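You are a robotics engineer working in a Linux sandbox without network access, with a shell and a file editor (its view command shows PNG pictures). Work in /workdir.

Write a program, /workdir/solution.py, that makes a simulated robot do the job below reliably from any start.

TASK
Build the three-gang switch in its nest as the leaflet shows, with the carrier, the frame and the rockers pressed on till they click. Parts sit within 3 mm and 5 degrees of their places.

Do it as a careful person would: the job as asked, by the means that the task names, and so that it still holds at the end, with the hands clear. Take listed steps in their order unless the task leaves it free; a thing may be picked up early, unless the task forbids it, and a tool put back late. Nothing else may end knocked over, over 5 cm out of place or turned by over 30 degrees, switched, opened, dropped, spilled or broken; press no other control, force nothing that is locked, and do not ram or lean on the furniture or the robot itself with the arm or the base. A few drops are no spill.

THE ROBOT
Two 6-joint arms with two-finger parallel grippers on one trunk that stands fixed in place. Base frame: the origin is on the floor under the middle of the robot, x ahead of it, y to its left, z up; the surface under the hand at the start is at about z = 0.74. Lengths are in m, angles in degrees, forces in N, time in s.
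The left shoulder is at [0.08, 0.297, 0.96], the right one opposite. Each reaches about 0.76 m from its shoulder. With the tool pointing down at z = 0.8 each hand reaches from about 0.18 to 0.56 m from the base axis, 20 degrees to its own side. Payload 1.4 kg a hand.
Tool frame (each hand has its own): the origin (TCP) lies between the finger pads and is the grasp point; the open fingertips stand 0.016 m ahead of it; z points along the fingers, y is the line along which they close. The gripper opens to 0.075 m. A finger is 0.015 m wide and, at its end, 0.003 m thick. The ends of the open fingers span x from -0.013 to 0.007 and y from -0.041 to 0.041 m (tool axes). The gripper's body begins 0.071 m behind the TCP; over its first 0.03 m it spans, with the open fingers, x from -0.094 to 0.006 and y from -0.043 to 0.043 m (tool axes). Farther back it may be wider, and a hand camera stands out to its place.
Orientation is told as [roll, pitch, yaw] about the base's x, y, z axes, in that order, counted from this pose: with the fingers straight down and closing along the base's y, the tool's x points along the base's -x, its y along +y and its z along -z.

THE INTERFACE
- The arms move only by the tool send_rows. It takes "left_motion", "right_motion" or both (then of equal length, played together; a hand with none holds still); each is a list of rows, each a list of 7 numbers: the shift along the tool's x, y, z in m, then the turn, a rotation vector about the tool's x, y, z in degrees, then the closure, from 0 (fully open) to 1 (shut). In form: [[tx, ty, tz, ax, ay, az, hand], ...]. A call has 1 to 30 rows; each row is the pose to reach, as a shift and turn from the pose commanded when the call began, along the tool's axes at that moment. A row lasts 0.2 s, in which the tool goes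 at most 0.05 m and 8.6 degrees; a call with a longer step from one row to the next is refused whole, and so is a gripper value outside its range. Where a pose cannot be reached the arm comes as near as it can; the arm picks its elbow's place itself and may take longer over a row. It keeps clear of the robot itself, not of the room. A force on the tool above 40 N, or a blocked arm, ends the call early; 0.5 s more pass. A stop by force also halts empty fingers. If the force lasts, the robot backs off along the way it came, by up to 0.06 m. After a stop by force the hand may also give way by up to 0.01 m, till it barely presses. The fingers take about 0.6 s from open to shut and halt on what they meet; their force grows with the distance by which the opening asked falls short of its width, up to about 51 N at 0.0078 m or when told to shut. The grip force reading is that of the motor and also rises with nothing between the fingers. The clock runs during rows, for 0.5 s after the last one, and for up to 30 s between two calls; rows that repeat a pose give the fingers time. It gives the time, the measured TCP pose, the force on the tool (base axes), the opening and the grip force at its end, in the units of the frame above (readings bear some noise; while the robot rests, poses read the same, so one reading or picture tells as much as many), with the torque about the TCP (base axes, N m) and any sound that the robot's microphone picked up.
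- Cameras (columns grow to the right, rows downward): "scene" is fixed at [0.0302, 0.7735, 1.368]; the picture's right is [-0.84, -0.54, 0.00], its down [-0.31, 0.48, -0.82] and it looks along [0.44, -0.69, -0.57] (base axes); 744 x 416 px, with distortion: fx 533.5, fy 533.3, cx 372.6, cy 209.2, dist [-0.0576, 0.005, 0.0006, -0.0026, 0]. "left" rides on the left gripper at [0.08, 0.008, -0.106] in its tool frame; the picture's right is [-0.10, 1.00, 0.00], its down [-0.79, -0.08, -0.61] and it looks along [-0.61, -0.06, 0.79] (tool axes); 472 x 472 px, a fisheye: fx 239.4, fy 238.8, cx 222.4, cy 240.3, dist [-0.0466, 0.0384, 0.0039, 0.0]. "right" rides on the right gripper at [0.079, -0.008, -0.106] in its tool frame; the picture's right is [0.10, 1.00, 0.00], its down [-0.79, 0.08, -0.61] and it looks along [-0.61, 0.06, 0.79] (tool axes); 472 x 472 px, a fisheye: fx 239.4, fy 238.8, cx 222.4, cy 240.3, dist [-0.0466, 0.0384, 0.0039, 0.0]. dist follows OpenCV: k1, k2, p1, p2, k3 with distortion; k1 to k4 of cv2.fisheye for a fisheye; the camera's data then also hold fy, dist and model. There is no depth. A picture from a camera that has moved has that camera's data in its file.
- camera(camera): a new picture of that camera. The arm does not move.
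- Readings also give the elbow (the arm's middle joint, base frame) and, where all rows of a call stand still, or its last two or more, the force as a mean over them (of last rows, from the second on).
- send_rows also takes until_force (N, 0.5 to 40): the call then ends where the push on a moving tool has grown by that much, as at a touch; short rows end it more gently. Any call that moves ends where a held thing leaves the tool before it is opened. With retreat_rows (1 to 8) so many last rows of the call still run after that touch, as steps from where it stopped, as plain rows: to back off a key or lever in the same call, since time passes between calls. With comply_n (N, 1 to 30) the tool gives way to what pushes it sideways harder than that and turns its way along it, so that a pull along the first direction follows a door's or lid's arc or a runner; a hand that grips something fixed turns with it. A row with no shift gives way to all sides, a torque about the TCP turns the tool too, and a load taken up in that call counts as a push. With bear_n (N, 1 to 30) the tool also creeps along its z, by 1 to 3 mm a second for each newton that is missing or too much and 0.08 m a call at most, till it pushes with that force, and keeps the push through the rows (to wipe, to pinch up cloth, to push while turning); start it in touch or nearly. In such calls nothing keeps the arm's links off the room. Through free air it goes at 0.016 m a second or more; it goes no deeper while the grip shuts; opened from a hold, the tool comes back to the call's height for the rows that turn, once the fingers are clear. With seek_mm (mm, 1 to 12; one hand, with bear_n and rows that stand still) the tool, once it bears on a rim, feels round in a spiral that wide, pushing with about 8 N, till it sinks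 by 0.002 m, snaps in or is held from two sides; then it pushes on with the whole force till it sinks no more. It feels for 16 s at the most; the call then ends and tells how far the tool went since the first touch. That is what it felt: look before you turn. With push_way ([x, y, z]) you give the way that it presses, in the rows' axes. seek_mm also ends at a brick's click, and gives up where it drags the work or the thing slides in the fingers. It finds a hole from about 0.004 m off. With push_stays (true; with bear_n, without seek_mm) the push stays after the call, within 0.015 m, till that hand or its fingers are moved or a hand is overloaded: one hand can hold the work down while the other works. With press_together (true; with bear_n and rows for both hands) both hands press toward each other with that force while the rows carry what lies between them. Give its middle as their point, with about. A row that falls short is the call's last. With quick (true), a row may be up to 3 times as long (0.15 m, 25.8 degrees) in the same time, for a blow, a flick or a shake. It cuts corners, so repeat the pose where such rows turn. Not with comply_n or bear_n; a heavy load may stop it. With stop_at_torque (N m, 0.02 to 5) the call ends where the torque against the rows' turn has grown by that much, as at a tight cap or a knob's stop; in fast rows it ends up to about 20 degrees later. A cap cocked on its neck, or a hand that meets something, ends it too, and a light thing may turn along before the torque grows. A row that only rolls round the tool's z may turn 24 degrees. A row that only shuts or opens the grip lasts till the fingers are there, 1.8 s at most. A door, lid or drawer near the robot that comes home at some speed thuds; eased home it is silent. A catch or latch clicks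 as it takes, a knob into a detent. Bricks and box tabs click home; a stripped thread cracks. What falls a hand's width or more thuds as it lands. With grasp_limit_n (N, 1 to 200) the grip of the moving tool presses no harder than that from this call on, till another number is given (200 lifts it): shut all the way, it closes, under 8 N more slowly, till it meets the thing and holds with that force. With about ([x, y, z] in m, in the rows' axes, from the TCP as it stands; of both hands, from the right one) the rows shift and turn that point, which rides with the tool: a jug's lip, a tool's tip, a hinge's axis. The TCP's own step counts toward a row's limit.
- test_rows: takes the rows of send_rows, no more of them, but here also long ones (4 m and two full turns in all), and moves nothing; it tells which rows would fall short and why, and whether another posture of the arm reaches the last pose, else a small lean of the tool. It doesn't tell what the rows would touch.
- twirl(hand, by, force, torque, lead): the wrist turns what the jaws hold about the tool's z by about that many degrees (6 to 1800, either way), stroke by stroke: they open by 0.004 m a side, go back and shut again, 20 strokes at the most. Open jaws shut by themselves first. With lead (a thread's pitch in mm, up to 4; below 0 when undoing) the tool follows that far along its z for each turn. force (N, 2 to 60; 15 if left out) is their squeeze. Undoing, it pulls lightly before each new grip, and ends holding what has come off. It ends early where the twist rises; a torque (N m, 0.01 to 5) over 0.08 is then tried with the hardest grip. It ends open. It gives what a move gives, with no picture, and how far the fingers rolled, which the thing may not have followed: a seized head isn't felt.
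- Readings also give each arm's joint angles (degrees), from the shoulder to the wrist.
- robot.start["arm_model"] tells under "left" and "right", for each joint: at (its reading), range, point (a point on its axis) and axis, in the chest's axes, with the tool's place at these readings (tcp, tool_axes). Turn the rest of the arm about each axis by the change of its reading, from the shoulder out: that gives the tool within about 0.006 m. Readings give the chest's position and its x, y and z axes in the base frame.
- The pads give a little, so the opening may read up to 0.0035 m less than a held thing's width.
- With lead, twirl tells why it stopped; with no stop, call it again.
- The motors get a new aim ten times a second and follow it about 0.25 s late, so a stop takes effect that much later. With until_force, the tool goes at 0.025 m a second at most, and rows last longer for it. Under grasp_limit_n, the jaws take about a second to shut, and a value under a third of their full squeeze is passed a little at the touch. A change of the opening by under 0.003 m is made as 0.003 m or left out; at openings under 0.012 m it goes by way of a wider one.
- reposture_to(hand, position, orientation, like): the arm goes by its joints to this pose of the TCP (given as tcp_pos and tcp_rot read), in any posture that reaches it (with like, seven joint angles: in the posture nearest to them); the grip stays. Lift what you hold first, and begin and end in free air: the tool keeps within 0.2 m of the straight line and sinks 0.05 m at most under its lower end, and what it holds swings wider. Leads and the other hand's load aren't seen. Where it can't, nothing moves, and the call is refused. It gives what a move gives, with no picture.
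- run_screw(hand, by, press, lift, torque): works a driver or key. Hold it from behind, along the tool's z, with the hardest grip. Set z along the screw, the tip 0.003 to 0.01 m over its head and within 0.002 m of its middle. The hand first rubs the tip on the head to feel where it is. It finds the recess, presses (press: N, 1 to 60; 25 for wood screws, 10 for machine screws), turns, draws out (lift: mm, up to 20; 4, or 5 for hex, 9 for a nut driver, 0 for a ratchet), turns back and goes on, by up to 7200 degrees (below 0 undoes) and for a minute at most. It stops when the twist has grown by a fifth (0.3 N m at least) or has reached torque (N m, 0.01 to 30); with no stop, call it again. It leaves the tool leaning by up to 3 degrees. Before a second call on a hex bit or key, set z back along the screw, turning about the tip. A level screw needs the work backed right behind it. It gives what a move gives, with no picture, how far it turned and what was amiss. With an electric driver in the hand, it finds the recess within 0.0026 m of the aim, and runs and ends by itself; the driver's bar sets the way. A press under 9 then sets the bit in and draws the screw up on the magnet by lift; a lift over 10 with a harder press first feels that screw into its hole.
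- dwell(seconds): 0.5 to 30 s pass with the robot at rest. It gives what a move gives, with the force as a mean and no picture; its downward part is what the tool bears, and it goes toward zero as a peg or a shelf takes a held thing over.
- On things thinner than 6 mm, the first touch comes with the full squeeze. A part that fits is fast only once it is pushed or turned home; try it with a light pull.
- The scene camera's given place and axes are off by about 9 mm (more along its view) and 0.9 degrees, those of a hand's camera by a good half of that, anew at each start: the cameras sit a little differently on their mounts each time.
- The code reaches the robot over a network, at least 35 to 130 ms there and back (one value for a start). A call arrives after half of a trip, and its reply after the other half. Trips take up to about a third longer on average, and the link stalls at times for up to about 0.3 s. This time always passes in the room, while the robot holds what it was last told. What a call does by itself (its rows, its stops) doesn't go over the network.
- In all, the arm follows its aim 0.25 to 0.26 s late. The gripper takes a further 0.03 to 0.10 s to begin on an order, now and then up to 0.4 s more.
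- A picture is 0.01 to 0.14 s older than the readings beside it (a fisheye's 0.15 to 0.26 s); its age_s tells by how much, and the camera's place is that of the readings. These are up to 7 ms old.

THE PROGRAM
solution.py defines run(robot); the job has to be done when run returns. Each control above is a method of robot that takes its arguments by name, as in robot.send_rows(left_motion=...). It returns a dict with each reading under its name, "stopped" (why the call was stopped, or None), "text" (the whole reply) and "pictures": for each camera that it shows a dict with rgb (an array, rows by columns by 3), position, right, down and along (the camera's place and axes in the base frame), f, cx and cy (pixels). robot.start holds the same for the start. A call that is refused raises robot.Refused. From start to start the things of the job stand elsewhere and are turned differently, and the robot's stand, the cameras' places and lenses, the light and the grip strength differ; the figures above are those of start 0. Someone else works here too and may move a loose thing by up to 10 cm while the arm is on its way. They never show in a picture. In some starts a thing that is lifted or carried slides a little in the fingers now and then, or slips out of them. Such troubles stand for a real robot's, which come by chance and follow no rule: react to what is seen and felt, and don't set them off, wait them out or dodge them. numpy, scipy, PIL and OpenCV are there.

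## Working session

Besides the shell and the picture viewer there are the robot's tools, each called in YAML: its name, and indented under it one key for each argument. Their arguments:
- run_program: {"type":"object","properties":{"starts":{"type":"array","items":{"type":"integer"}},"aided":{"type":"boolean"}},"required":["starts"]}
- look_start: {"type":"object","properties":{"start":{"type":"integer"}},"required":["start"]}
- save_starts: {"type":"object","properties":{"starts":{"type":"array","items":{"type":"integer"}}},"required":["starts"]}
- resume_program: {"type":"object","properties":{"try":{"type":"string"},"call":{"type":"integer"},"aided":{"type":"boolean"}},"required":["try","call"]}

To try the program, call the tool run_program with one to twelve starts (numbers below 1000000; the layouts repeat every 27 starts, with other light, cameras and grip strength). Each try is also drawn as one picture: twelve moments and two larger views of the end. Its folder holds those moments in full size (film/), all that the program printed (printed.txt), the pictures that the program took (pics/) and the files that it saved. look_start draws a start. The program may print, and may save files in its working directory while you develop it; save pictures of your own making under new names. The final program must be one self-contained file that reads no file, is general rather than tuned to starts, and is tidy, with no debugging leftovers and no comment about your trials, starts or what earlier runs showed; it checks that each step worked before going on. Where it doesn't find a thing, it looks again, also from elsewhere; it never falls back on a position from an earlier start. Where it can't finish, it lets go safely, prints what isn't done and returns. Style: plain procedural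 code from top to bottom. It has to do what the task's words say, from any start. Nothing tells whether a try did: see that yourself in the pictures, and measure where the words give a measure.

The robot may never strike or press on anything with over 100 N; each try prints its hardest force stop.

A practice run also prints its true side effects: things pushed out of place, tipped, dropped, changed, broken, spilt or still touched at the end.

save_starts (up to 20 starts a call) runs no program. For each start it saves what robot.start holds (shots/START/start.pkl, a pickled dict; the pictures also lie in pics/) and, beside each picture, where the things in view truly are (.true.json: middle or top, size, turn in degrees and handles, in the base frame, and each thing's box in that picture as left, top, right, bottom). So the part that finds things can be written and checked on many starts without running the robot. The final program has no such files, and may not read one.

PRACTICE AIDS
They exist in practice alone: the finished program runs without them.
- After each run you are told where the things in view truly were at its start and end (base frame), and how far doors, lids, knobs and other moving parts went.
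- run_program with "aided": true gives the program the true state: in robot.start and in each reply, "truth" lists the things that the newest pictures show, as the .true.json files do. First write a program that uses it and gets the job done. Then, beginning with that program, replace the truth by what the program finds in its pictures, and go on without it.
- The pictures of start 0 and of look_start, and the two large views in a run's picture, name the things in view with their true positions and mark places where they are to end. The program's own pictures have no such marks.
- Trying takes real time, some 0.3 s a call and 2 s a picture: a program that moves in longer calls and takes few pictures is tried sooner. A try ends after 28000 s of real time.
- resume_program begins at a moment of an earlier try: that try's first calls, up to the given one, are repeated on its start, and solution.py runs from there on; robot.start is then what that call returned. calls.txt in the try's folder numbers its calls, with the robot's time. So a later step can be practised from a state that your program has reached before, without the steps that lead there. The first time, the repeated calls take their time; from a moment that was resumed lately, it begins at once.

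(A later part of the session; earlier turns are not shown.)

```bash
cd /workdir && cat lib2.py
```

```text
from lib1 import *
from scipy.spatial import ConvexHull

# ---------------------------------------------------------------- the parts
# Each in its own frame: the origin under its middle, the axes as the nest's when it is built in.


def ring(low, high, length, depth, inner_length, inner_depth):
    return ([(0, s * (depth + inner_depth) / 4, low, high, length, (depth - inner_depth) / 2) for s in (-1, 1)]
            + [(s * (length + inner_length) / 4, 0, low, high, (length - inner_length) / 2, inner_depth) for s in (-1, 1)])


GANGS = (-PITCH, 0, PITCH)
FLIPS = (np.eye(4), turn("z", 180))
# Screw heads, rivets and wire holes, which tell how a part lies: the middle, the way it faces and the radius.
DOTS = {
    "bar": [((x, 0, 18.1), (0, 0, 1), 3.1) for x in GANGS] + [((x, s * 4.6, 6), (0, s, 0), 2.3) for x in GANGS for s in (-1, 1)],
    "contact": [((0, s * 8, 3.4), (0, 0, 1), 1.95) for s in (-1, 1)],
    "terminal": [((0, 0, 18.1), (0, 0, 1), 3.2)] + [((0, s * 5.1, 6), (0, s, 0), 2.3) for s in (-1, 1)],
}


def around(middle, way, radius, count=10):
    """Points on a circle that faces up or along y."""
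    angles = np.arange(count)[:, None] * 2 * np.pi / count
    return middle + radius * (np.cos(angles) * [1, 0, 0] + np.sin(angles) * np.cross(way, (1, 0, 0)))


def dot_edges(kind):
    rims = [around(middle, way, 1.05 * radius) for middle, way, radius in DOTS[kind]]
    return [(rim[k - 1], rim[k], 0) for rim in rims for k in range(len(rim))]


MODELS = {
    "bar": solid([([(x, 0, 1.6, 18, 12, 9) for x in GANGS] + [(0, 0, 1.6, 17.3, 60, 2.1)], 0.2)], dot_edges("bar")),
    "contact": solid([([(0, 0, 2, 3.3, 12, 20.6)] + [(s * 5.25, 0, 3.3, 18, 1.5, 13) for s in (-1, 1)], 0)],
                     dot_edges("contact"), 1),
    "terminal": solid([([(0, 0, 1.5, 18, 14, 10)], 0.4)], dot_edges("terminal"), 1),
    "lamp": solid([([(0, 0, 0, 12.5, 8, 14)], 0.3), ([(0, 0, 12.5, 17.8, 7.1, 12.8)], 1.6)], (), 1),
    "carrier": solid([(ring(13, 18, 109, 57, 79.75, 16.25) + [(s * 15, 0, 13, 18, 10.25, 16.25) for s in (-1, 1)]
                       + ring(0, 13, 109, 57, 104.6, 52.6), 0.3)], (), 2),
    "toggle": solid([([(0, 0, 17.4, 26, 23.8, 19.7)], 1.1), ([(0, 0, 12, 17.4, 19, 15)], 0.3), ([(0, 0, 0, 12, 4, 4)], 1.1)]),
    "frame": solid([(ring(3.4, 9, 118, 71.7, 91, 45.8), 1.2), (ring(0, 3.4, 113, 61, 109.5, 57.5), 0)], (), 2),
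    "rocker": solid([([(0, 0, 6, 12, 28.7, 44)], 1.3),
                     ([(0, s * 21, 0.2, 6, 28.4, 2) for s in (-1, 1)] + ring(0, 6, 28, 25, 24.4, 20.4), 0)],
                    rectangle(0, 0, 12.1, 12, 2.5), 1.5),
    "holder": solid([([(0, 0, 0, 22, 140, 44)], 0)], [edge for x in (-48, 0, 48) for edge in rectangle(x, 0, 22.1, 20.5, 16.5)], 3),
    "rest": solid([([(s * 52, 0, 0, 14, 12, 76) for s in (-1, 1)] + [(0, 0, 0, 4, 92, 20)], 0)], (), 3),
}
HULLS = {kind: spans([(0, 0, 0, *model.boxes.max((0, 1))[[2, 0, 1]] * [1, 2, 2] / MM)]) for kind, model in MODELS.items()}
HULLS.update({kind: MODELS[kind].boxes for kind in ("carrier", "toggle", "frame", "rest")},
             contact=spans([(0, 0, 0, 3.3, 12, 20.6), (0, 0, 0, 18, 12, 13)]))
NEST_BOXES = spans([HOUSING_BOX, (0, 0, -24, -13, 150, 92), (0, 0, -14, -6.6, 125, 30), (0, 0, -14, -6.6, 90, 73)])
# Colours as stretches in (redness, blueness, lightness).
BRASS = [((0.06, -0.3, 0.5), (0.13, -0.65, 0.3)), ((0.13, -0.65, 0.3), (0.08, -1.35, -0.3)), ((0.05, -0.5, -0.2), (0, -1.1, -0.8))]
BROWN = [((0.2, -0.1, 0.1), (0.42, -0.3, -0.3)), ((0.42, -0.3, -0.3), (0.4, -0.5, -1.3))]
COLOURS = {
    "bar": BRASS, "terminal": BRASS, "holder": BROWN, "rest": BROWN,
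    "contact": [((0.25, -0.2, 0.4), (0.55, -0.45, 0)), ((0.55, -0.45, 0), (1.0, -0.8, -1.1)), ((0.3, -0.3, -0.2), (0.42, -0.55, -0.9))],
    "lamp": [((0.4, -0.7, 0.4), (0.58, -1.4, -0.1)), ((0.4, -0.85, -0.4), (0.6, -1.6, -0.6))],
    "carrier": [((0, -0.13, 1), (0, -0.16, 0.1))],
    "toggle": [((-0.04, 0.02, -0.15), (-0.04, 0.02, -1.4))],
    "frame": [((0.11, -0.42, 0.7), (0.13, -0.6, -0.1))],
    "rocker": [((-0.03, 0, 1.1), (-0.04, 0, 0.3))],
}


def corners(boxes):
    return np.stack([np.stack([boxes[:, a, 0], boxes[:, b, 1], boxes[:, c, 2]], -1)
                     for a, b, c in itertools.product((0, 1), repeat=3)], 1)


def size_of(kind):
    return MODELS[kind].boxes.max((0, 1)) * [2, 2, 1]


def outer_box(kind):
    return np.array([[MODELS[kind].boxes.min((0, 1)), MODELS[kind].boxes.max((0, 1))]])


def middle_of(kind):
    return size_of(kind) * [0, 0, 0.5]


def centre_of(kind, T):
    return apply(T, middle_of(kind))


def likeness(kind, rgb):
    """How well each colour suits the part."""
    colours, best = np.stack(chroma(rgb), -1) / np.float32([0.08, 0.1, 0.3]), np.inf
    for a, b in np.float32(COLOURS[kind]) / np.float32([0.08, 0.1, 0.3]):
        share = np.clip((colours - a) @ (b - a) / ((b - a) @ (b - a)), 0, 1)
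        best = np.minimum(best, ((colours - a - share[..., None] * (b - a)) ** 2).sum(-1))
    return 1 / (1 + (best / 2.2) ** 2)


def above(values, limit, blur):
    return 0.5 + 0.5 * np.tanh((values - limit) / blur)


def not_mat(rgb):
    red, _, light = chroma(rgb)
    return above(red, 0.15 * np.clip(light, -0.35, 0.5) - 0.2, 0.04)


def brassy(rgb):
    red, blue, _ = chroma(rgb)
    return above(-blue, 0.42, 0.1) * above(red, -0.15, 0.05)


def covered_in(pic):
    if "covered" not in pic:
        pic["covered"] = hand_mask(pic)
    return pic["covered"]


def on_level(pic, pixels, level):
    way, eye = rays(pic, np.asarray(pixels, float)) @ pic["pose"][:3, :3].T, pic["pose"][:3, 3]
    return eye + way * ((level - eye[2]) / np.minimum(way[..., 2], -0.02))[..., None]


def patch_around(pic, at, half, count):
    """An undistorted cut-out that looks straight at a point, and its camera's pose."""
    eye = pic["pose"][:3, 3]
    z = (at - eye) / norm(at - eye)
    x = np.cross(pic["pose"][:3, 1], z)
    view = pose(np.column_stack([x / norm(x), np.cross(z, x) / norm(x), z]), eye)
    focal = count / 2 / half * norm(at - eye)
    u, v = np.meshgrid(*[(np.arange(count) - (count - 1) / 2) / focal] * 2)
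    pixels = project(pic, apply(inv(pic["pose"]) @ view, np.dstack([u, v, np.ones_like(u)])))
    rgb = cv2.remap(balanced(pic), pixels.astype(np.float32), None, cv2.INTER_LINEAR)
    return SimpleNamespace(view=view, focal=focal, count=count, rgb=rgb,
                           valid=in_view(pic, pixels) & ~lookup(covered_in(pic), pixels))


def shadow(patch, T, boxes):
    """The pixels of the cut-out that the boxes at the pose T cover."""
    points = apply(inv(patch.view) @ T, corners(boxes))
    pixels = points[..., :2] / np.maximum(points[..., 2:], 0.01) * patch.focal + (patch.count - 1) / 2
    mask = np.zeros((patch.count * 2,) * 2, np.uint8)
    for box in pixels:
        cv2.fillConvexPoly(mask, cv2.convexHull(np.rint(box * 16 + 4).astype(np.int32)), 255, cv2.LINE_8, 3)
    return cv2.resize(mask, None, fx=0.5, fy=0.5, interpolation=cv2.INTER_AREA).astype(np.float32) / 255


def overlaps(patch, kind, T, slide):
    """How well the part's shape covers its colour, for each shift by up to slide pixels."""
    if not hasattr(patch, "maps"):
        thing, light = not_mat(patch.rgb) * patch.valid, chroma(patch.rgb)[2]
        dark = above(np.median(np.append(light[patch.valid & (thing < 0.2)], -0.2)) - light, 0.6, 0.12) * patch.valid
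        own = thing * likeness(kind, patch.rgb)
        if kind == "toggle":
            own = np.maximum(np.maximum(own, dark), thing * brassy(patch.rgb))
        thing = np.maximum(thing, dark)
        patch.maps = [np.float32(m) for m in (0.6 * own + 0.4 * thing - (patch.valid - thing) + 0.6 * ~patch.valid, own)]
    inner = slice(slide, patch.count - slide)
    shape = shadow(patch, T, MODELS[kind].boxes)[inner, inner]
    rim = cv2.dilate(shape, np.ones((9, 9))) - shape
    return (cv2.matchTemplate(patch.maps[0], shape, cv2.TM_CCORR)
            - cv2.matchTemplate(patch.maps[1], rim, cv2.TM_CCORR)) / (shape.sum() + 1)


def slid_to_fit(patch, kind, T, slide):
    """How well the part's shape fits the cut-out at best when it is slid on the level, and that pose."""
    scores, centre, eye = overlaps(patch, kind, T, slide), centre_of(kind, T), patch.view[:3, 3]
    v, u = np.unravel_index(scores.argmax(), scores.shape)
    sight = apply(inv(patch.view), centre)
    way = patch.view[:3, :3] @ (sight / sight[2] * patch.focal + [u - slide, v - slide, 0])
    return float(scores.max()), shift(*eye + way * (centre[2] - eye[2]) / min(way[2], -1e-3) - centre) @ T


def shape_guesses(pic, kind, at, rest, off):
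    """Poses near the point at which the part's shape fits the picture, the best first."""
    radius, middle = norm(size_of(kind)) / 2, apply(rest, middle_of(kind))
    patch, slide = patch_around(pic, at, 1.15 * radius + off, 96), int(48 * off / (1.15 * radius + off))
    centre = on_level(pic, project(pic, apply(inv(pic["pose"]), at)), TABLE + middle[2])
    return sorted((slid_to_fit(patch, kind, shift(*centre) @ turn("z", yaw) @ shift(*-middle) @ rest, slide)
                   for yaw in np.arange(0, 180 if abs(rest[2, 2]) > 0.99 else 360, 6 if radius > 0.03 else 12)),
                  key=lambda guess: -guess[0])


LYING, PROPPED = (0.3, 0.3, 6, 4, 4, 0.3), (8, 8, 6, 4, 4, 6)


def fit_part(pics, kind, T, spread=LYING, reaches=(3, 2.5, 2, 1.5, 1, 1)):
    """Fit a part near the pose T; spread counts about and along the room's axes."""
    level = shift(*centre_of(kind, T))
    return fit_edges([(pic, pic["pose"], MODELS[kind], covered_in(pic)) for pic in pics], level, spread, reaches, inv(level) @ T)


def shape_score(pic, kind, T):
    patch = patch_around(pic, centre_of(kind, T), 0.575 * norm(size_of(kind)) + 0.008, 96)
    return float(overlaps(patch, kind, T, 0)[0, 0])


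def colours_at(pic, T, points, boxes):
    """The colours of those points of a body at T that are in plain view."""
    pixels = project(pic, apply(inv(pic["pose"]) @ T, points))
    seen = in_view(pic, pixels) & ~lookup(covered_in(pic), pixels) & ~hidden(points, (inv(T) @ pic["pose"])[:3, 3], boxes)
    return lookup(balanced(pic), pixels[seen])


def dots_score(pic, kind, T):
    """Above 0 if the part's dots show where they should, below if they do not."""
    scores = []
    for middle, way, radius in DOTS.get(kind, ()):
        sight = (inv(T) @ pic["pose"])[:3, 3] - np.array(middle) * MM
        dot, rim = (colours_at(pic, T, around(middle, way, share * radius) * MM, MODELS[kind].boxes) for share in (0.45, 1.35))
        if sight @ way > 0.3 * norm(sight) and min(len(dot), len(rim)) > 5:
            contrast = np.median(np.stack(chroma(dot), -1), 0) - np.median(np.stack(chroma(rim), -1), 0)
            scores.append(min(norm(contrast / [0.3, 0.3, 0.9]), 1) - 0.5)
    return np.mean(scores or 0)


def pin_score(pic, T):
    """Above 0 if a toggle's brass pin shows where it should, below if it does not."""
    patch, boxes = patch_around(pic, centre_of("toggle", T), 0.024, 64), MODELS["toggle"].boxes
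    pin = shadow(patch, T, boxes[2:]) * (1 - shadow(patch, T, boxes[:2]) * ((inv(T) @ pic["pose"])[2, 3] > 0.012)) * patch.valid
    brass = brassy(patch.rgb) * patch.valid * cv2.dilate(shadow(patch, T, boxes), np.ones((19, 19)))
    return (2 * (pin * brass).sum() + 8) / (pin.sum() + brass.sum() + 16) - 0.5


def refit(pic, kind, T, spread=LYING, height_doubt=0.0, off=0.008):
    """A part's pose in a picture, from one that may be off by so much, and a score from 0 to 1 for the fit.

    height_doubt tells how far the camera's height may be off, in shares of the doubt about the part's place.
    """
    centre, radius = centre_of(kind, T), norm(size_of(kind)) / 2
    patch, slide = patch_around(pic, centre, 1.15 * radius + off, 96), int(48 * off / (1.15 * radius + off))
    T = slid_to_fit(patch, kind, T, slide)[1]
    sight, doubts = centre_of(kind, T) - pic["pose"][:3, 3], np.array([1, 1, height_doubt + 1e-6]) ** 2
    T = shift(*-sight * ((centre_of(kind, T) - centre) / doubts @ sight) / (sight / doubts @ sight)) @ T
    T, edges = fit_part([pic], kind, T, spread, (3, 2.5, 2, 1.5, 1, 1) if spread is LYING else (8, 8, 6, 6, 4, 4, 3, 3, 2, 1.5, 1, 1))
    return T, (shape_score(pic, kind, T) + edges) / 2 + 0.2 * (pin_score(pic, T) if kind == "toggle" else dots_score(pic, kind, T))


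def locate(pics, kind, at, rest, off, spread=LYING):
    """The part near a point, lying in the given way, with its score."""
    best, tried = SimpleNamespace(kind=kind, pose=shift(*at[:2], TABLE), score=0.0), []
    for guessed, T in shape_guesses(pics[0], kind, at, rest, off):
        if len(tried) == 4 or (tried and guessed < tried[0][0] - 0.15):
            break
        if all(min(angle(T @ flip, U) for flip in FLIPS) > 20 for _, U in tried):
            tried.append((guessed, T))
            T, score = refit(pics[0], kind, T, spread)
            score = np.mean([score] + [refit(pic, kind, T, spread)[1] for pic in pics[1:]])
            if score > best.score:
                best.pose, best.score = T, score
    return best


@functools.cache
def rests_of(kind):
    """The ways in which the part can lie on a level surface, the upright one first."""
    boxes = HULLS[kind]
    points, volumes = corners(boxes).reshape(-1, 3), np.prod(boxes[:, 1] - boxes[:, 0], axis=1)
    weight, hull, rests = volumes @ boxes.mean(1) / volumes.sum(), ConvexHull(points), [np.eye(4)]
    for plane in hull.equations:
        down = plane[:3] * (1 if plane[0] + plane[1] > 0 else [-1, -1, 1])
        foot = weight - plane[:3] * (plane[:3] @ weight + plane[3])
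        stable = (hull.equations[:, :3] @ foot + hull.equations[:, 3]).max() < 1e-6
        if stable and all(rest[2, :3] @ down > -0.98 for rest in rests):
            axis = np.cross(down, (0, 0, -1)) + [1e-9, 0, 0]
            T = twist(np.r_[axis / norm(axis) * np.arccos(np.clip(-down[2], -1, 1)), 0, 0, 0])
            if -plane[3] - plane[:3] @ weight < 0.015 or not rests:
                rests.append(shift(z=-apply(T, points)[:, 2].min()) @ T)
    return rests


def rest_of(part):
    """How the part lies, whichever way it is turned."""
    return max(rests_of(part.kind), key=lambda rest: max(rest[2, :3] @ (part.pose @ flip)[2, :3] for flip in FLIPS))


def recognise(pics, kind, at, off, upright, likely=None):
    """The part near a point. Unless it is known to stand upright, all ways of lying are tried, the likely one favoured."""
    rests = rests_of(kind)[:1] if upright else rests_of(kind)
    found = [locate(pics, kind, at, rest, off) for rest in rests]
    merits = [part.score + 0.04 * (rest is likely) for part, rest in zip(found, rests)]
    note("rests", r1(merits, 2)) if len(merits) > 1 and len(pics) > 1 else None
    if kind == "frame" and max(merits) < 0.85:
        found += [locate(pics, kind, at, shift(z=height), off, PROPPED) for height in (0, 0.01)]
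        merits += [part.score - 0.04 for part in found[-2:]]
    best = found[np.argmax(merits)]
    best.upright = upright
    return best


# ---------------------------------------------------------------- surveying the table

FIXTURES = ("holder", "rest")
COUNTS = dict(holder=1, carrier=1, frame=1, rest=1, rocker=3, bar=1, toggle=3, contact=3, terminal=3, lamp=1)


def view_worth(pic, places):
    """Near and steep views are the best."""
    way = places - pic["pose"][:3, 3]
    return way[..., 2] ** 4 / (way ** 2).sum(-1) ** 4


def best_views(pics, at, radius):
    ring = at + radius * np.array([(0, 0, 0), (1, 0, 0), (-1, 0, 0), (0, 1, 0), (0, -1, 0)])

    def worth(pic):
        pixels = project(pic, apply(inv(pic["pose"]), ring))
        return view_worth(pic, at) * np.mean(in_view(pic, pixels) & ~lookup(covered_in(pic), pixels)) ** 12

    return sorted(pics, key=worth, reverse=True)


def footprint(places, T, boxes, margin):
    mask = np.zeros(places.shape[:2], np.uint8)
    for box in apply(T, corners(boxes + [[-margin], [margin]])):
        cv2.fillConvexPoly(mask, cv2.convexHull(np.rint((box[:, :2] - places[0, 0, :2]) / 0.002).astype(np.int32)), 1)
    return mask > 0


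def spots_of(evidence, places, kind):
    """The places with most of a part's colour."""
    side = int(norm(size_of(kind)[:2]) / 0.002 * 0.8) | 1
    amount, spots = cv2.GaussianBlur(cv2.blur(evidence, (side, side)), (0, 0), side / 5), []
    while len(spots) < COUNTS[kind] + 4 and amount.max() > 0.04:
        v, u = np.unravel_index(amount.argmax(), amount.shape)
        spots.append(places[v, u])
        cv2.circle(amount, (int(u), int(v)), side, 0, -1)
    return spots


def room_on_mat(things, places):
    """For each place, how far it is from the mat's edge and from large things that stand on it."""
    green = cv2.morphologyEx(np.uint8(things < 0.3), cv2.MORPH_OPEN, np.ones((9, 9)))
    mat = np.zeros_like(green)
    cv2.fillConvexPoly(mat, cv2.convexHull(max(cv2.findContours(green, cv2.RETR_EXTERNAL, cv2.CHAIN_APPROX_SIMPLE)[0],
                                               key=cv2.contourArea)), 1)
    large = cv2.morphologyEx(np.uint8(things > 0.5), cv2.MORPH_OPEN, np.ones((39, 39))) > 0
    mat[large & ~footprint(places, S.nest, NEST_BOXES, 0.05) | (places[..., 0] > 0.82)] = 0
    return cv2.distanceTransform(np.pad(mat, 1), cv2.DIST_L2, 3)[1:-1, 1:-1] * 0.002


def mosaic(pics):
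    """The table from above, put together from the best views: colours, their worth and their places."""
    total, weight = 0, 1e-9
    for pic in pics:
        rgb, valid, places = from_above(pic, TABLE + 0.012)
        worth = valid * view_worth(pic, places)
        total, weight = total + rgb * worth[..., None], weight + worth
    return np.float32(total / weight[..., None]), weight, places


def survey(pics, untouched=False):
    """Find all loose parts and the fixtures in pictures of the whole table."""
    views, weights, (places, _) = zip(*(mosaic([pic for pic in pics if pic["hand"] == hand]) for hand in HANDS))
    things = [np.float32(not_mat(rgb) * (weight > 0.3 * np.maximum(*weights))) for rgb, weight in zip(views, weights)]
    S.places, S.room = places, room_on_mat(np.where(weights[0] > weights[1], *things), places)
    free, found = (S.room > 0.005) & ~footprint(places, S.nest, NEST_BOXES, 0.003), []
    for kinds in (("holder", "carrier", "frame"), ("rest", "rocker", "bar"), ("toggle", "contact", "terminal", "lamp")):
        offers = []
        for kind in (kind for kind in kinds if missing(kind, found)):
            radius = norm(size_of(kind)[:2]) / 2
            evidence = free * np.maximum(*(thing * likeness(kind, rgb) for thing, rgb in zip(things, views)))
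            for at in spots_of(evidence, places, kind):
                upright = kind in FIXTURES or untouched or any(
                    old.kind == kind and old.upright and norm((old.pose[:3, 3] - at)[:2]) < 0.015 + radius / 2 for old in S.loose)
                part = recognise(best_views(pics, at, radius)[:1], kind, at, 0.016 + radius / 8, upright)
                mask = footprint(places, part.pose, HULLS[kind], 0)
                offers.append((part.score + 0.4 * evidence[mask].sum() / (mask.sum() + 1), part))
                note("offer", kind, r1(at[:2], 3), "%.2f %.2f" % (part.score, offers[-1][0]))
        for merit, part in sorted(offers, key=lambda offer: -offer[0]):
            taken = any(inside(apply(inv(other.pose), centre_of(part.kind, part.pose)), outer_box(other.kind), 0.014)
                        for other in found if other.kind not in ("frame", "rest") and part.kind != "rest")
            if missing(part.kind, found) and merit > 0.55 and not taken:
                free[footprint(places, part.pose, HULLS[part.kind], 0.003)] = False
                found.append(part)
    found.sort(key=lambda part: -min(norm(part.pose[:3, 3] - arm_base(hand)) for hand in HANDS))
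    S.loose = [part for part in found if part.kind not in FIXTURES]
    S.fixtures = [part for part in found if part.kind in FIXTURES]


def missing(kind, parts):
    return COUNTS[kind] - sum(part.kind == kind for part in parts) - sum(built == kind for built, _ in S.built)
```

```bash
cd /workdir && cat lib3.py
```

```text
from lib2 import *

# ---------------------------------------------------------------- where the parts go
# seats: in the nest's frame. depth: how far a part sinks once it meets its rim. lead: the outline that meets
# the rim, and its height on the part. press: for a part that clicks, the fingers' opening to press it. All in mm.

FITS = {
    "bar": dict(seats=[(0, 17.95, -10)], depth=9.5, lead=(72, 9, 0.5)),
    "contact": dict(seats=[(x, 0.4, -10) for x in GANGS], depth=9.5, lead=(12, 20.4, 0.5)),
    "terminal": dict(seats=[(x, -17.35, -10) for x in GANGS], depth=9.5, lead=(14, 10, 0.5)),
    "lamp": dict(seats=[(44.45, 0.25, -10)], depth=9.5, lead=(8, 14, 0.5)),
    "carrier": dict(seats=[(0, 0, -4)], depth=4, lead=(104.6, 52.6, 0), press=35),
    "toggle": dict(seats=[(x, 0, -4) for x in GANGS], depth=5.8, lead=(19, 15, 12)),
    "frame": dict(seats=[(0, 0, 10.2)], depth=3.8, lead=(109.5, 57.5, 0), press=56),
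    "rocker": dict(seats=[(x, 0, 15.8) for x in GANGS], depth=6.2, lead=(24.4, 20.4, 0), press=14),
}
# Where a part may be gripped: a box of it, and the axes along which the fingers may close on that.
HOLDS = {
    "bar": [((0, 0, 1.6, 18, 12, 9), "yz"), ((0, 0, 1.6, 18, 72, 9), "x")] + [((x, 0, 1.6, 18, 12, 9), "y") for x in (-30, 30)],
    "contact": [((0, 0, 2, 18, 12, 13), "xy")],
    "terminal": [((0, 0, 1.5, 18, 14, 10), "xy")],
    "lamp": [((0, 0, 0.5, 16.5, 8, 14), "xy")],
    "carrier": [((0, 0, 0, 18, 109, 57), "y")],
    "toggle": [((0, 0, 17.4, 26, 24, 20), "xy")],
    "frame": [((0, 0, 3.4, 9, 118, 71.7), "y")] + [((0, y, 3.4, 9, 91, 12.95), "y") for y in (-29.375, 29.375)]
    + [((x, 0, 3.4, 9, 13.5, 45.8), "x") for x in (-52.25, 52.25)],
    "rocker": [((0, 0, 6, 12, 28.7, 44), "x"), ((0, 0, 0, 12, 29, 44), "y")],
}
# Openings into which the fingertips may hook.
HOOKS = {"carrier": [(x, 0, 12) for x in (-PITCH, PITCH)], "frame": [(x, y, 3.5) for x in (-33, 33) for y in (-10, 10)]}
LARGE = ("carrier", "frame")
UNFIT = {("contact", "y"): 4, ("bar", "x"): 2, ("bar", "z"): np.inf}
TIP, LOWER_TIP = np.array([0, 0, 0.016]), np.array([0.007, 0, 0.016])


def seat_of(kind, number):
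    return shift(*np.array(FITS[kind]["seats"][number]) * MM)


# ---------------------------------------------------------------- room for the hand

@functools.cache
def hand_points():
    """Points all over the shut hand, how they move as it opens, and the room that each should keep."""
    z, share, outside, side = np.meshgrid(np.r_[16:-4:-2.5, -4:-63:-6], np.linspace(0, 1, 5), (0, 1), (-1, 1))
    back, thick = np.interp(-z, [-16, 6, 51], [-8, -26, -97]), np.interp(-z, [-16, 6, 45], [3, 6.5, 22])
    fingers = np.stack([7 + share * (back - 7), side * outside * (thick + share * (3 - thick)), z], -1).reshape(-1, 3)
    body = list(itertools.product((-97, -45, 7), (-43, 0, 43), (-60, -100)))
    points = np.vstack([fingers * MM, np.array(body) * MM, CAMERA_BOX])
    ways = np.zeros_like(points)
    ways[:side.size, 1] = side.ravel() / 2
    return points, ways, np.clip(0.06 * (TIP[2] - points[:, 2]) - 0.5 * MM, 0, 2.5 * MM)


def clearance(poses, gaps, things):
    """For each tool pose, the least distance of the hand from the things, each a pose and its boxes."""
    points, ways, keep = hand_points()
    points = (points + ways * np.reshape(gaps, (-1, 1, 1))) @ poses[:, :3, :3].swapaxes(1, 2) + poses[:, None, :3, 3]
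    distance = np.full(points.shape[:2], 0.02)
    low = np.nonzero(points[..., 2] < TABLE + 0.07)
    for T, boxes in things:
        local = apply(inv(T), points[low])
        near = ((local > boxes.min((0, 1)) - 0.01) & (local < boxes.max((0, 1)) + 0.01)).all(1)
        at, local = (low[0][near], low[1][near]), local[near, None]
        distance[at] = np.minimum(distance[at], np.maximum(boxes[:, 0] - local, local - boxes[:, 1]).max(2).min(1))
    return (distance - keep).min(1)


def headroom(poses, gaps):
    """For each tool pose, the height of the hand's lowest point above the table."""
    points = np.vstack([np.array([(7, 3, 16), (-8, 3, 16), (-99, 24, -49)]) * MM, CAMERA_BOX])
    points[:, 1] = np.abs(points[:, 1])
    up = poses[..., 2, :3] * [1, 0, 1] - np.abs(poses[..., 2, :3]) * [0, 1, 0]
    return (up @ points.T).min(-1) + up[..., 1] * gaps / 2 + poses[..., 2, 3] - TABLE


def assembly(nest):
    return [(nest, NEST_BOXES)] + [(nest @ seat_of(kind, number), HULLS[kind]) for kind, number in S.built]


def without(parts, part):
    return [other for other in parts if other is not part]


def obstacles(part=None):
    return assembly(S.nest) + [(other.pose, HULLS[other.kind]) for other in without(S.loose + S.fixtures, part)]


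def strain(hand, poses):
    """How awkward the tool poses are for the arm; endless where it does not reach."""
    q, spare = inverse(hand, poses)
    margin = np.degrees(np.minimum(q - JOINT_LOW, JOINT_HIGH - q)).min(-1)
    room = body_room(poses)
    cost = 4 * MM / np.maximum(spare - 3 * MM, MM) + 3 / (np.abs(margin) + 2) + 4 * np.maximum(0, 1 - room / 0.018)
    return np.where((spare > 5 * MM) & (margin > 0) & (room > -5 * MM), cost, np.inf)


def tilt_of(poses):
    return np.degrees(np.arctan2(-poses[..., 2, 0], -poses[..., 2, 2]))


# ---------------------------------------------------------------- grips

@functools.cache
def grips_of(kind):
    """Tool poses in the part's frame, the widths that they grip, and how poor a hold each gives."""
    tools = np.array([aimed((0, 0, 0), 0, pitch) @ shift(*-TIP) for pitch in range(-177, 180, 3)])
    found = []
    for box, axes in HOLDS[kind]:
        low, high = spans([box])[0]
        for axis, flip in itertools.product(axes, FLIPS):
            face = shift(*(low + high) / 2) @ {"x": turn("z", 90), "y": np.eye(4), "z": turn("x", 90)}[axis] @ flip
            long, wide, tall = np.abs(face[:3, :3].T @ (high - low))
            spots = np.mgrid[(MM - long) / 2:long / 2:MM, 0:1, (MM - tall) / 2:tall / 2:MM].reshape(3, -1).T
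            along = np.linspace(-1, 1, 7 + 2 * int(long / 0.025)) * (long / 2 + 2 * MM)
            for u, v in itertools.product(along, np.arange(tall / 2 - 1.5 * MM, -tall / 2 - 4 * MM, -1.5 * MM)):
                x, _, behind = np.moveaxis((spots - (u, 0, v)) @ tools[:, :3, :3] * [1, 1, -1], -1, 0)
                touched = (behind > 0) & (behind < 0.025) & (x < 7 * MM) & (x > -7 * MM - 0.8 * behind)
                area = touched.sum(1) + 1e-9
                deep, middle = (touched * behind).sum(1) / area, apply(face, touched @ spots / area[:, None])
                cost = (45 / np.minimum(area, 110) + 2.5 * MM / np.clip(deep, MM, 4 * MM) + deep / 0.02
                        + norm(middle[:, :2], axis=1) / 0.03)
                good = (area > 22) & (deep > 1.5 * MM)
                found.append((face @ shift(u, 0, v) @ tools[good], np.full(good.sum(), wide), cost[good],
                              np.full(good.sum(), UNFIT.get((kind, axis), 0))))
    poses, widths, costs, unfit = (np.concatenate(column) for column in zip(*found))
    return SimpleNamespace(poses=poses, widths=widths, costs=costs, unfit=unfit)


def tightness(room):
    return np.where(room > 0.5 * MM, (1.5 * MM / np.maximum(room, 0.5 * MM)) ** 2, np.inf)


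def cheapest(costs, extra):
    """The least cost, with what extra adds to it for some indices, and its index."""
    order, best = np.argsort(costs), (np.inf, None)
    for first in range(0, min(np.isfinite(costs).sum(), 6000), 150):
        batch = order[first:first + 150]
        if costs[batch[0]] + 0.1 > best[0]:
            break
        totals = costs[batch] + extra(batch)
        best = min(best, (totals.min(), batch[totals.argmin()]), key=lambda found: found[0])
    return best


def opening(widths, skew=0):
    return np.minimum(widths + 0.011 + 0.03 * abs(np.sin(np.radians(skew))), OPEN)


def lying_costs(kind, T):
    """For each grip, how near the hand comes to the table with the part at T."""
    grips = grips_of(kind)
    return tightness(headroom(T @ grips.poses, opening(grips.widths)))


def skewed(part, skew):
    """The part's pose once fingers that close askew have turned it."""
    centre = centre_of(part.kind, part.pose)
    return shift(*centre) @ turn("z", skew) @ shift(*-centre) @ part.pose


def taking(hand, part, skew=0):
    """The costs of all grips on a loose part: those quickly known, and a function for the rest."""
    grips, T = grips_of(part.kind), skewed(part, skew)
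    tools, things = T @ grips.poses, obstacles(part) + [(part.pose, HULLS[part.kind])]

    def extra(some):
        gaps = opening(grips.widths[some], skew)
        room = np.minimum(clearance(tools[some], gaps, things), clearance(shift(z=0.012) @ tools[some], gaps, things))
        shut, low = (clearance(shift(z=z) @ tools[some], grips.widths[some] + 0.004, [(T, HULLS[part.kind])]) for z in (0, -5 * MM))
        return tightness(room) + np.where(shut > 0, np.maximum(0, -low / MM), np.inf)

    steep = np.maximum(0, np.abs(tilt_of(tools) - 10) - 25) / 25
    straddles = norm((tools[:, :3, 3] + tools[:, :3, 2] * 0.012 - centre_of(part.kind, T))[:, :2], axis=1) * abs(skew) < 0.25
    level = np.where((np.abs(tools[:, 2, 1]) < 0.5) & straddles, 0, np.inf)
    failed = sum(1.5 * ((grips.poses[:, :3, :3] * plan_grip[:3, :3]).sum((1, 2)) > 2.93)
                 for plan_hand, kind, plan_grip in S.failed if (plan_hand, kind) == (hand, part.kind))
    return grips.costs + lying_costs(part.kind, T) + strain(hand, tools) + steep + level + failed + abs(skew) / 10, extra


def seating(hand, kind, seat):
    """The same for putting the part on its seat."""
    grips = grips_of(kind)
    tools = seat @ shift(z=0.35 * FITS[kind]["depth"] * MM) @ grips.poses
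    things = obstacles()
    costs = 2 * strain(hand, tools) + ((tilt_of(tools) - 12) / 17) ** 2 + tightness(headroom(tools, grips.widths))
    return costs + grips.unfit, lambda some: tightness(np.minimum(clearance(tools[some], grips.widths[some] - 0.002, things),
                                                                  clearance(tools[some], grips.widths[some] + 0.005, things)))


# ---------------------------------------------------------------- plans
# A plan takes a part with one hand and grip and brings it to its seat or to a place on the mat, or drags it nearer.

NO_PLAN = SimpleNamespace(cost=np.inf)
SKEWS = (0, 12, -12, 24, -24, 36, -36)


def better(*plans):
    return min(plans, key=lambda plan: plan.cost)


def direct_plan(part, number):
    """The best way to put the part on its seat with one grip."""
    best = NO_PLAN
    for skew, hand in itertools.product(SKEWS, HANDS):
        if best.cost < 3 + abs(skew) / 10:
            break
        first, first_extra = taking(hand, part, skew)
        for flip in FLIPS if first.min() < best.cost else ():
            seat = seat_of(part.kind, number) @ flip
            then, then_extra = seating(hand, part.kind, S.nest @ seat)
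            cost, grip = cheapest(np.where(first + then < best.cost, first + then, np.inf),
                                  lambda some: first_extra(some) + then_extra(some))
            best = better(best, SimpleNamespace(cost=cost, part=part, hand=hand, grip=grip, skew=skew, seat=seat, way="seat"))
    return best


def last_grips(kind, number, rest):
    """For each hand, the best grip for the seat among those that the part allows when it lies like this."""
    found, grips = [], grips_of(kind)
    level = np.where(np.abs((rest @ grips.poses)[:, 2, 1]) < 0.5, 0, np.inf)
    for hand in HANDS:
        options = []
        for flip in FLIPS:
            costs, extra = seating(hand, kind, S.nest @ seat_of(kind, number) @ flip)
            options.append(cheapest(costs + grips.costs + level + lying_costs(kind, shift(z=TABLE) @ rest), extra))
        found.append((*min(options, key=lambda option: option[0]), hand))
    return [option for option in found if np.isfinite(option[0])]


def free_places(part, rest):
    """Poses on free mat, and what each costs for its lack of room and its distance from the nest."""
    spots, room = S.places[::10, ::10].reshape(-1, 3) * [1, 1, 0] + [0, 0, TABLE], S.room[::10, ::10].ravel()
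    for T, boxes in obstacles(part):
        local = apply(inv(T), spots + [0, 0, 0.01])[:, None]
        room = np.minimum(room, norm(np.maximum(0, np.maximum(boxes[:, 0] - local, local - boxes[:, 1])), axis=2).min(1))
    room = room - norm(size_of(part.kind)) / 2
    good = (room > 0.015) & (spots[:, 0] > 0.3) & (spots[:, 0] < 0.6) & (np.abs(spots[:, 1]) < 0.48)
    centred = shift(*-centre_of(part.kind, rest)[:2]) @ rest
    places = np.tile([turn("z", yaw) @ centred for yaw in range(0, 360, 15)], (good.sum(), 1, 1))
    places[:, :3, 3] += np.repeat(spots[good], 24, axis=0)
    return places, np.repeat(0.02 / np.minimum(room, 0.05)[good] + norm(spots - S.nest[:3, 3], axis=1)[good], 24)


def place_for(part, rest, users, away_from=None):
    """The cheapest free place at which all these hands and grips can be used: its cost and pose."""
    places, costs = free_places(part, rest)
    grips, things = grips_of(part.kind), obstacles(part)
    for hand, grip in users:
        costs = costs + strain(hand, places @ grips.poses[grip]) + 0.004 / np.maximum(inverse(hand, places @ grips.poses[grip])[1], MM)
    if away_from is not None:
        costs[norm(places[:, :3, 3] - away_from, axis=1) < 0.22] = np.inf
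    cost, index = cheapest(costs, lambda some: sum(
        tightness(clearance(places[some] @ grips.poses[grip], opening(grips.widths[grip]), things) / 4) for _, grip in users))
    return cost, None if index is None else places[index]


def staging_plan(part, number, away_from=None):
    """The best way to lay the part down so that a good grip for its seat becomes possible."""
    best, kind, now = NO_PLAN, part.kind, rest_of(part)
    choices = []
    for index, rest in enumerate(rests_of(kind)):
        if rest[2, 2] > now[2, 2] + 0.1 or rest is now:
            wobbly = 9 * (kind == "toggle" and index == 0) + 3 * (rest is not now)
            lasts = last_grips(kind, number, rest) or [(15 - 5 * rest[2, 2], None, None)] * (rest is not now)
            choices += [(cost + wobbly, rest @ flip, grip, hand) for cost, grip, hand in lasts for flip in FLIPS[:1 + (index > 0)]]
    for skew, hand in itertools.product(SKEWS, HANDS):
        first, first_extra = taking(hand, part, skew)
        for last_cost, rest, last_grip, last_hand in choices:
            level = np.where(np.abs((rest @ grips_of(kind).poses)[:, 2, 1]) < 0.5, 0, np.inf)
            costs = first + level + lying_costs(kind, shift(z=TABLE) @ rest) / 2 + last_cost
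            cost, grip = cheapest(np.where(costs + 1.3 < best.cost, costs, np.inf), first_extra)
            if cost + 1.3 < best.cost:
                users = [(hand, grip)] + [(last_hand, last_grip)] * (last_hand is not None)
                more, place = place_for(part, rest, users, away_from)
                best = better(best, SimpleNamespace(cost=cost + more, part=part, hand=hand, grip=grip, skew=skew, place=place, way="mat"))
    return best


def dragged(T, hook, pull):
    """The poses through which a flat part slides when a point of it is pulled along."""
    poses = [T]
    for _ in range(7):
        at = apply(poses[-1], hook)
        lever = (at - poses[-1][:3, 3])[:2]
        spin = (lever[0] * pull[1] - lever[1] * pull[0]) / 7 / (0.04 ** 2 + lever @ lever)
        poses.append(shift(*at + pull / 7) @ turn("z", np.degrees(spin)) @ shift(*-at) @ poses[-1])
    return poses


def drag_plan(part, number):
    """The best way to pull a far part nearer with the fingertips in one of its openings."""
    best, things, hand = NO_PLAN, obstacles(part), min(HANDS, key=lambda hand: norm(part.pose[:3, 3] - arm_base(hand)))
    rim = MODELS[part.kind].points[::5]
    for hook, veer in itertools.product(np.array(HOOKS.get(part.kind, ())) * MM, range(-60, 61, 15)):
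        out = apply(part.pose, hook) - arm_base(hand)
        heading = np.degrees(np.arctan2(out[1], out[0]))
        tools = np.array([aimed(apply(part.pose, hook), heading, tilt) @ shift(*-LOWER_TIP) for tilt in range(20, 58, 3)])
        costs = strain(hand, tools) + tightness(headroom(tools, 0)) + tightness(clearance(tools, 0, things)) + tilt_of(tools) / 50
        pull = apply(turn("z", heading + veer), [-0.075, 0, 0])
        path = dragged(part.pose, hook, pull)
        swept = np.vstack([apply(T, rim) for T in path[1:]])
        cost = costs.min() + abs(veer) / 120 + sum(0.7 * inside(apply(inv(T), swept), boxes, margin).any()
                                                       for T, boxes in things for margin in (0, 0.004, 0.01))
        if norm(out[:2]) > 0.52 and part.pose[2, 2] > 0.998:
            best = better(best, SimpleNamespace(cost=cost, part=part, hand=hand, tool=inv(part.pose) @ tools[costs.argmin()],
                                                pull=pull, place=path[-1], way="drag"))
    if np.isfinite(best.cost):
        now, part.pose = part.pose, best.place
        best.cost, part.pose = best.cost + min(direct_plan(part, number).cost, 8), now
    return best


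def plan_for(part, number):
    direct = direct_plan(part, number)
    if direct.cost < 6:
        return direct
    detour = better(drag_plan(part, number), staging_plan(part, number))
    return detour if detour.cost + 2.5 * S.detours < direct.cost else direct
```

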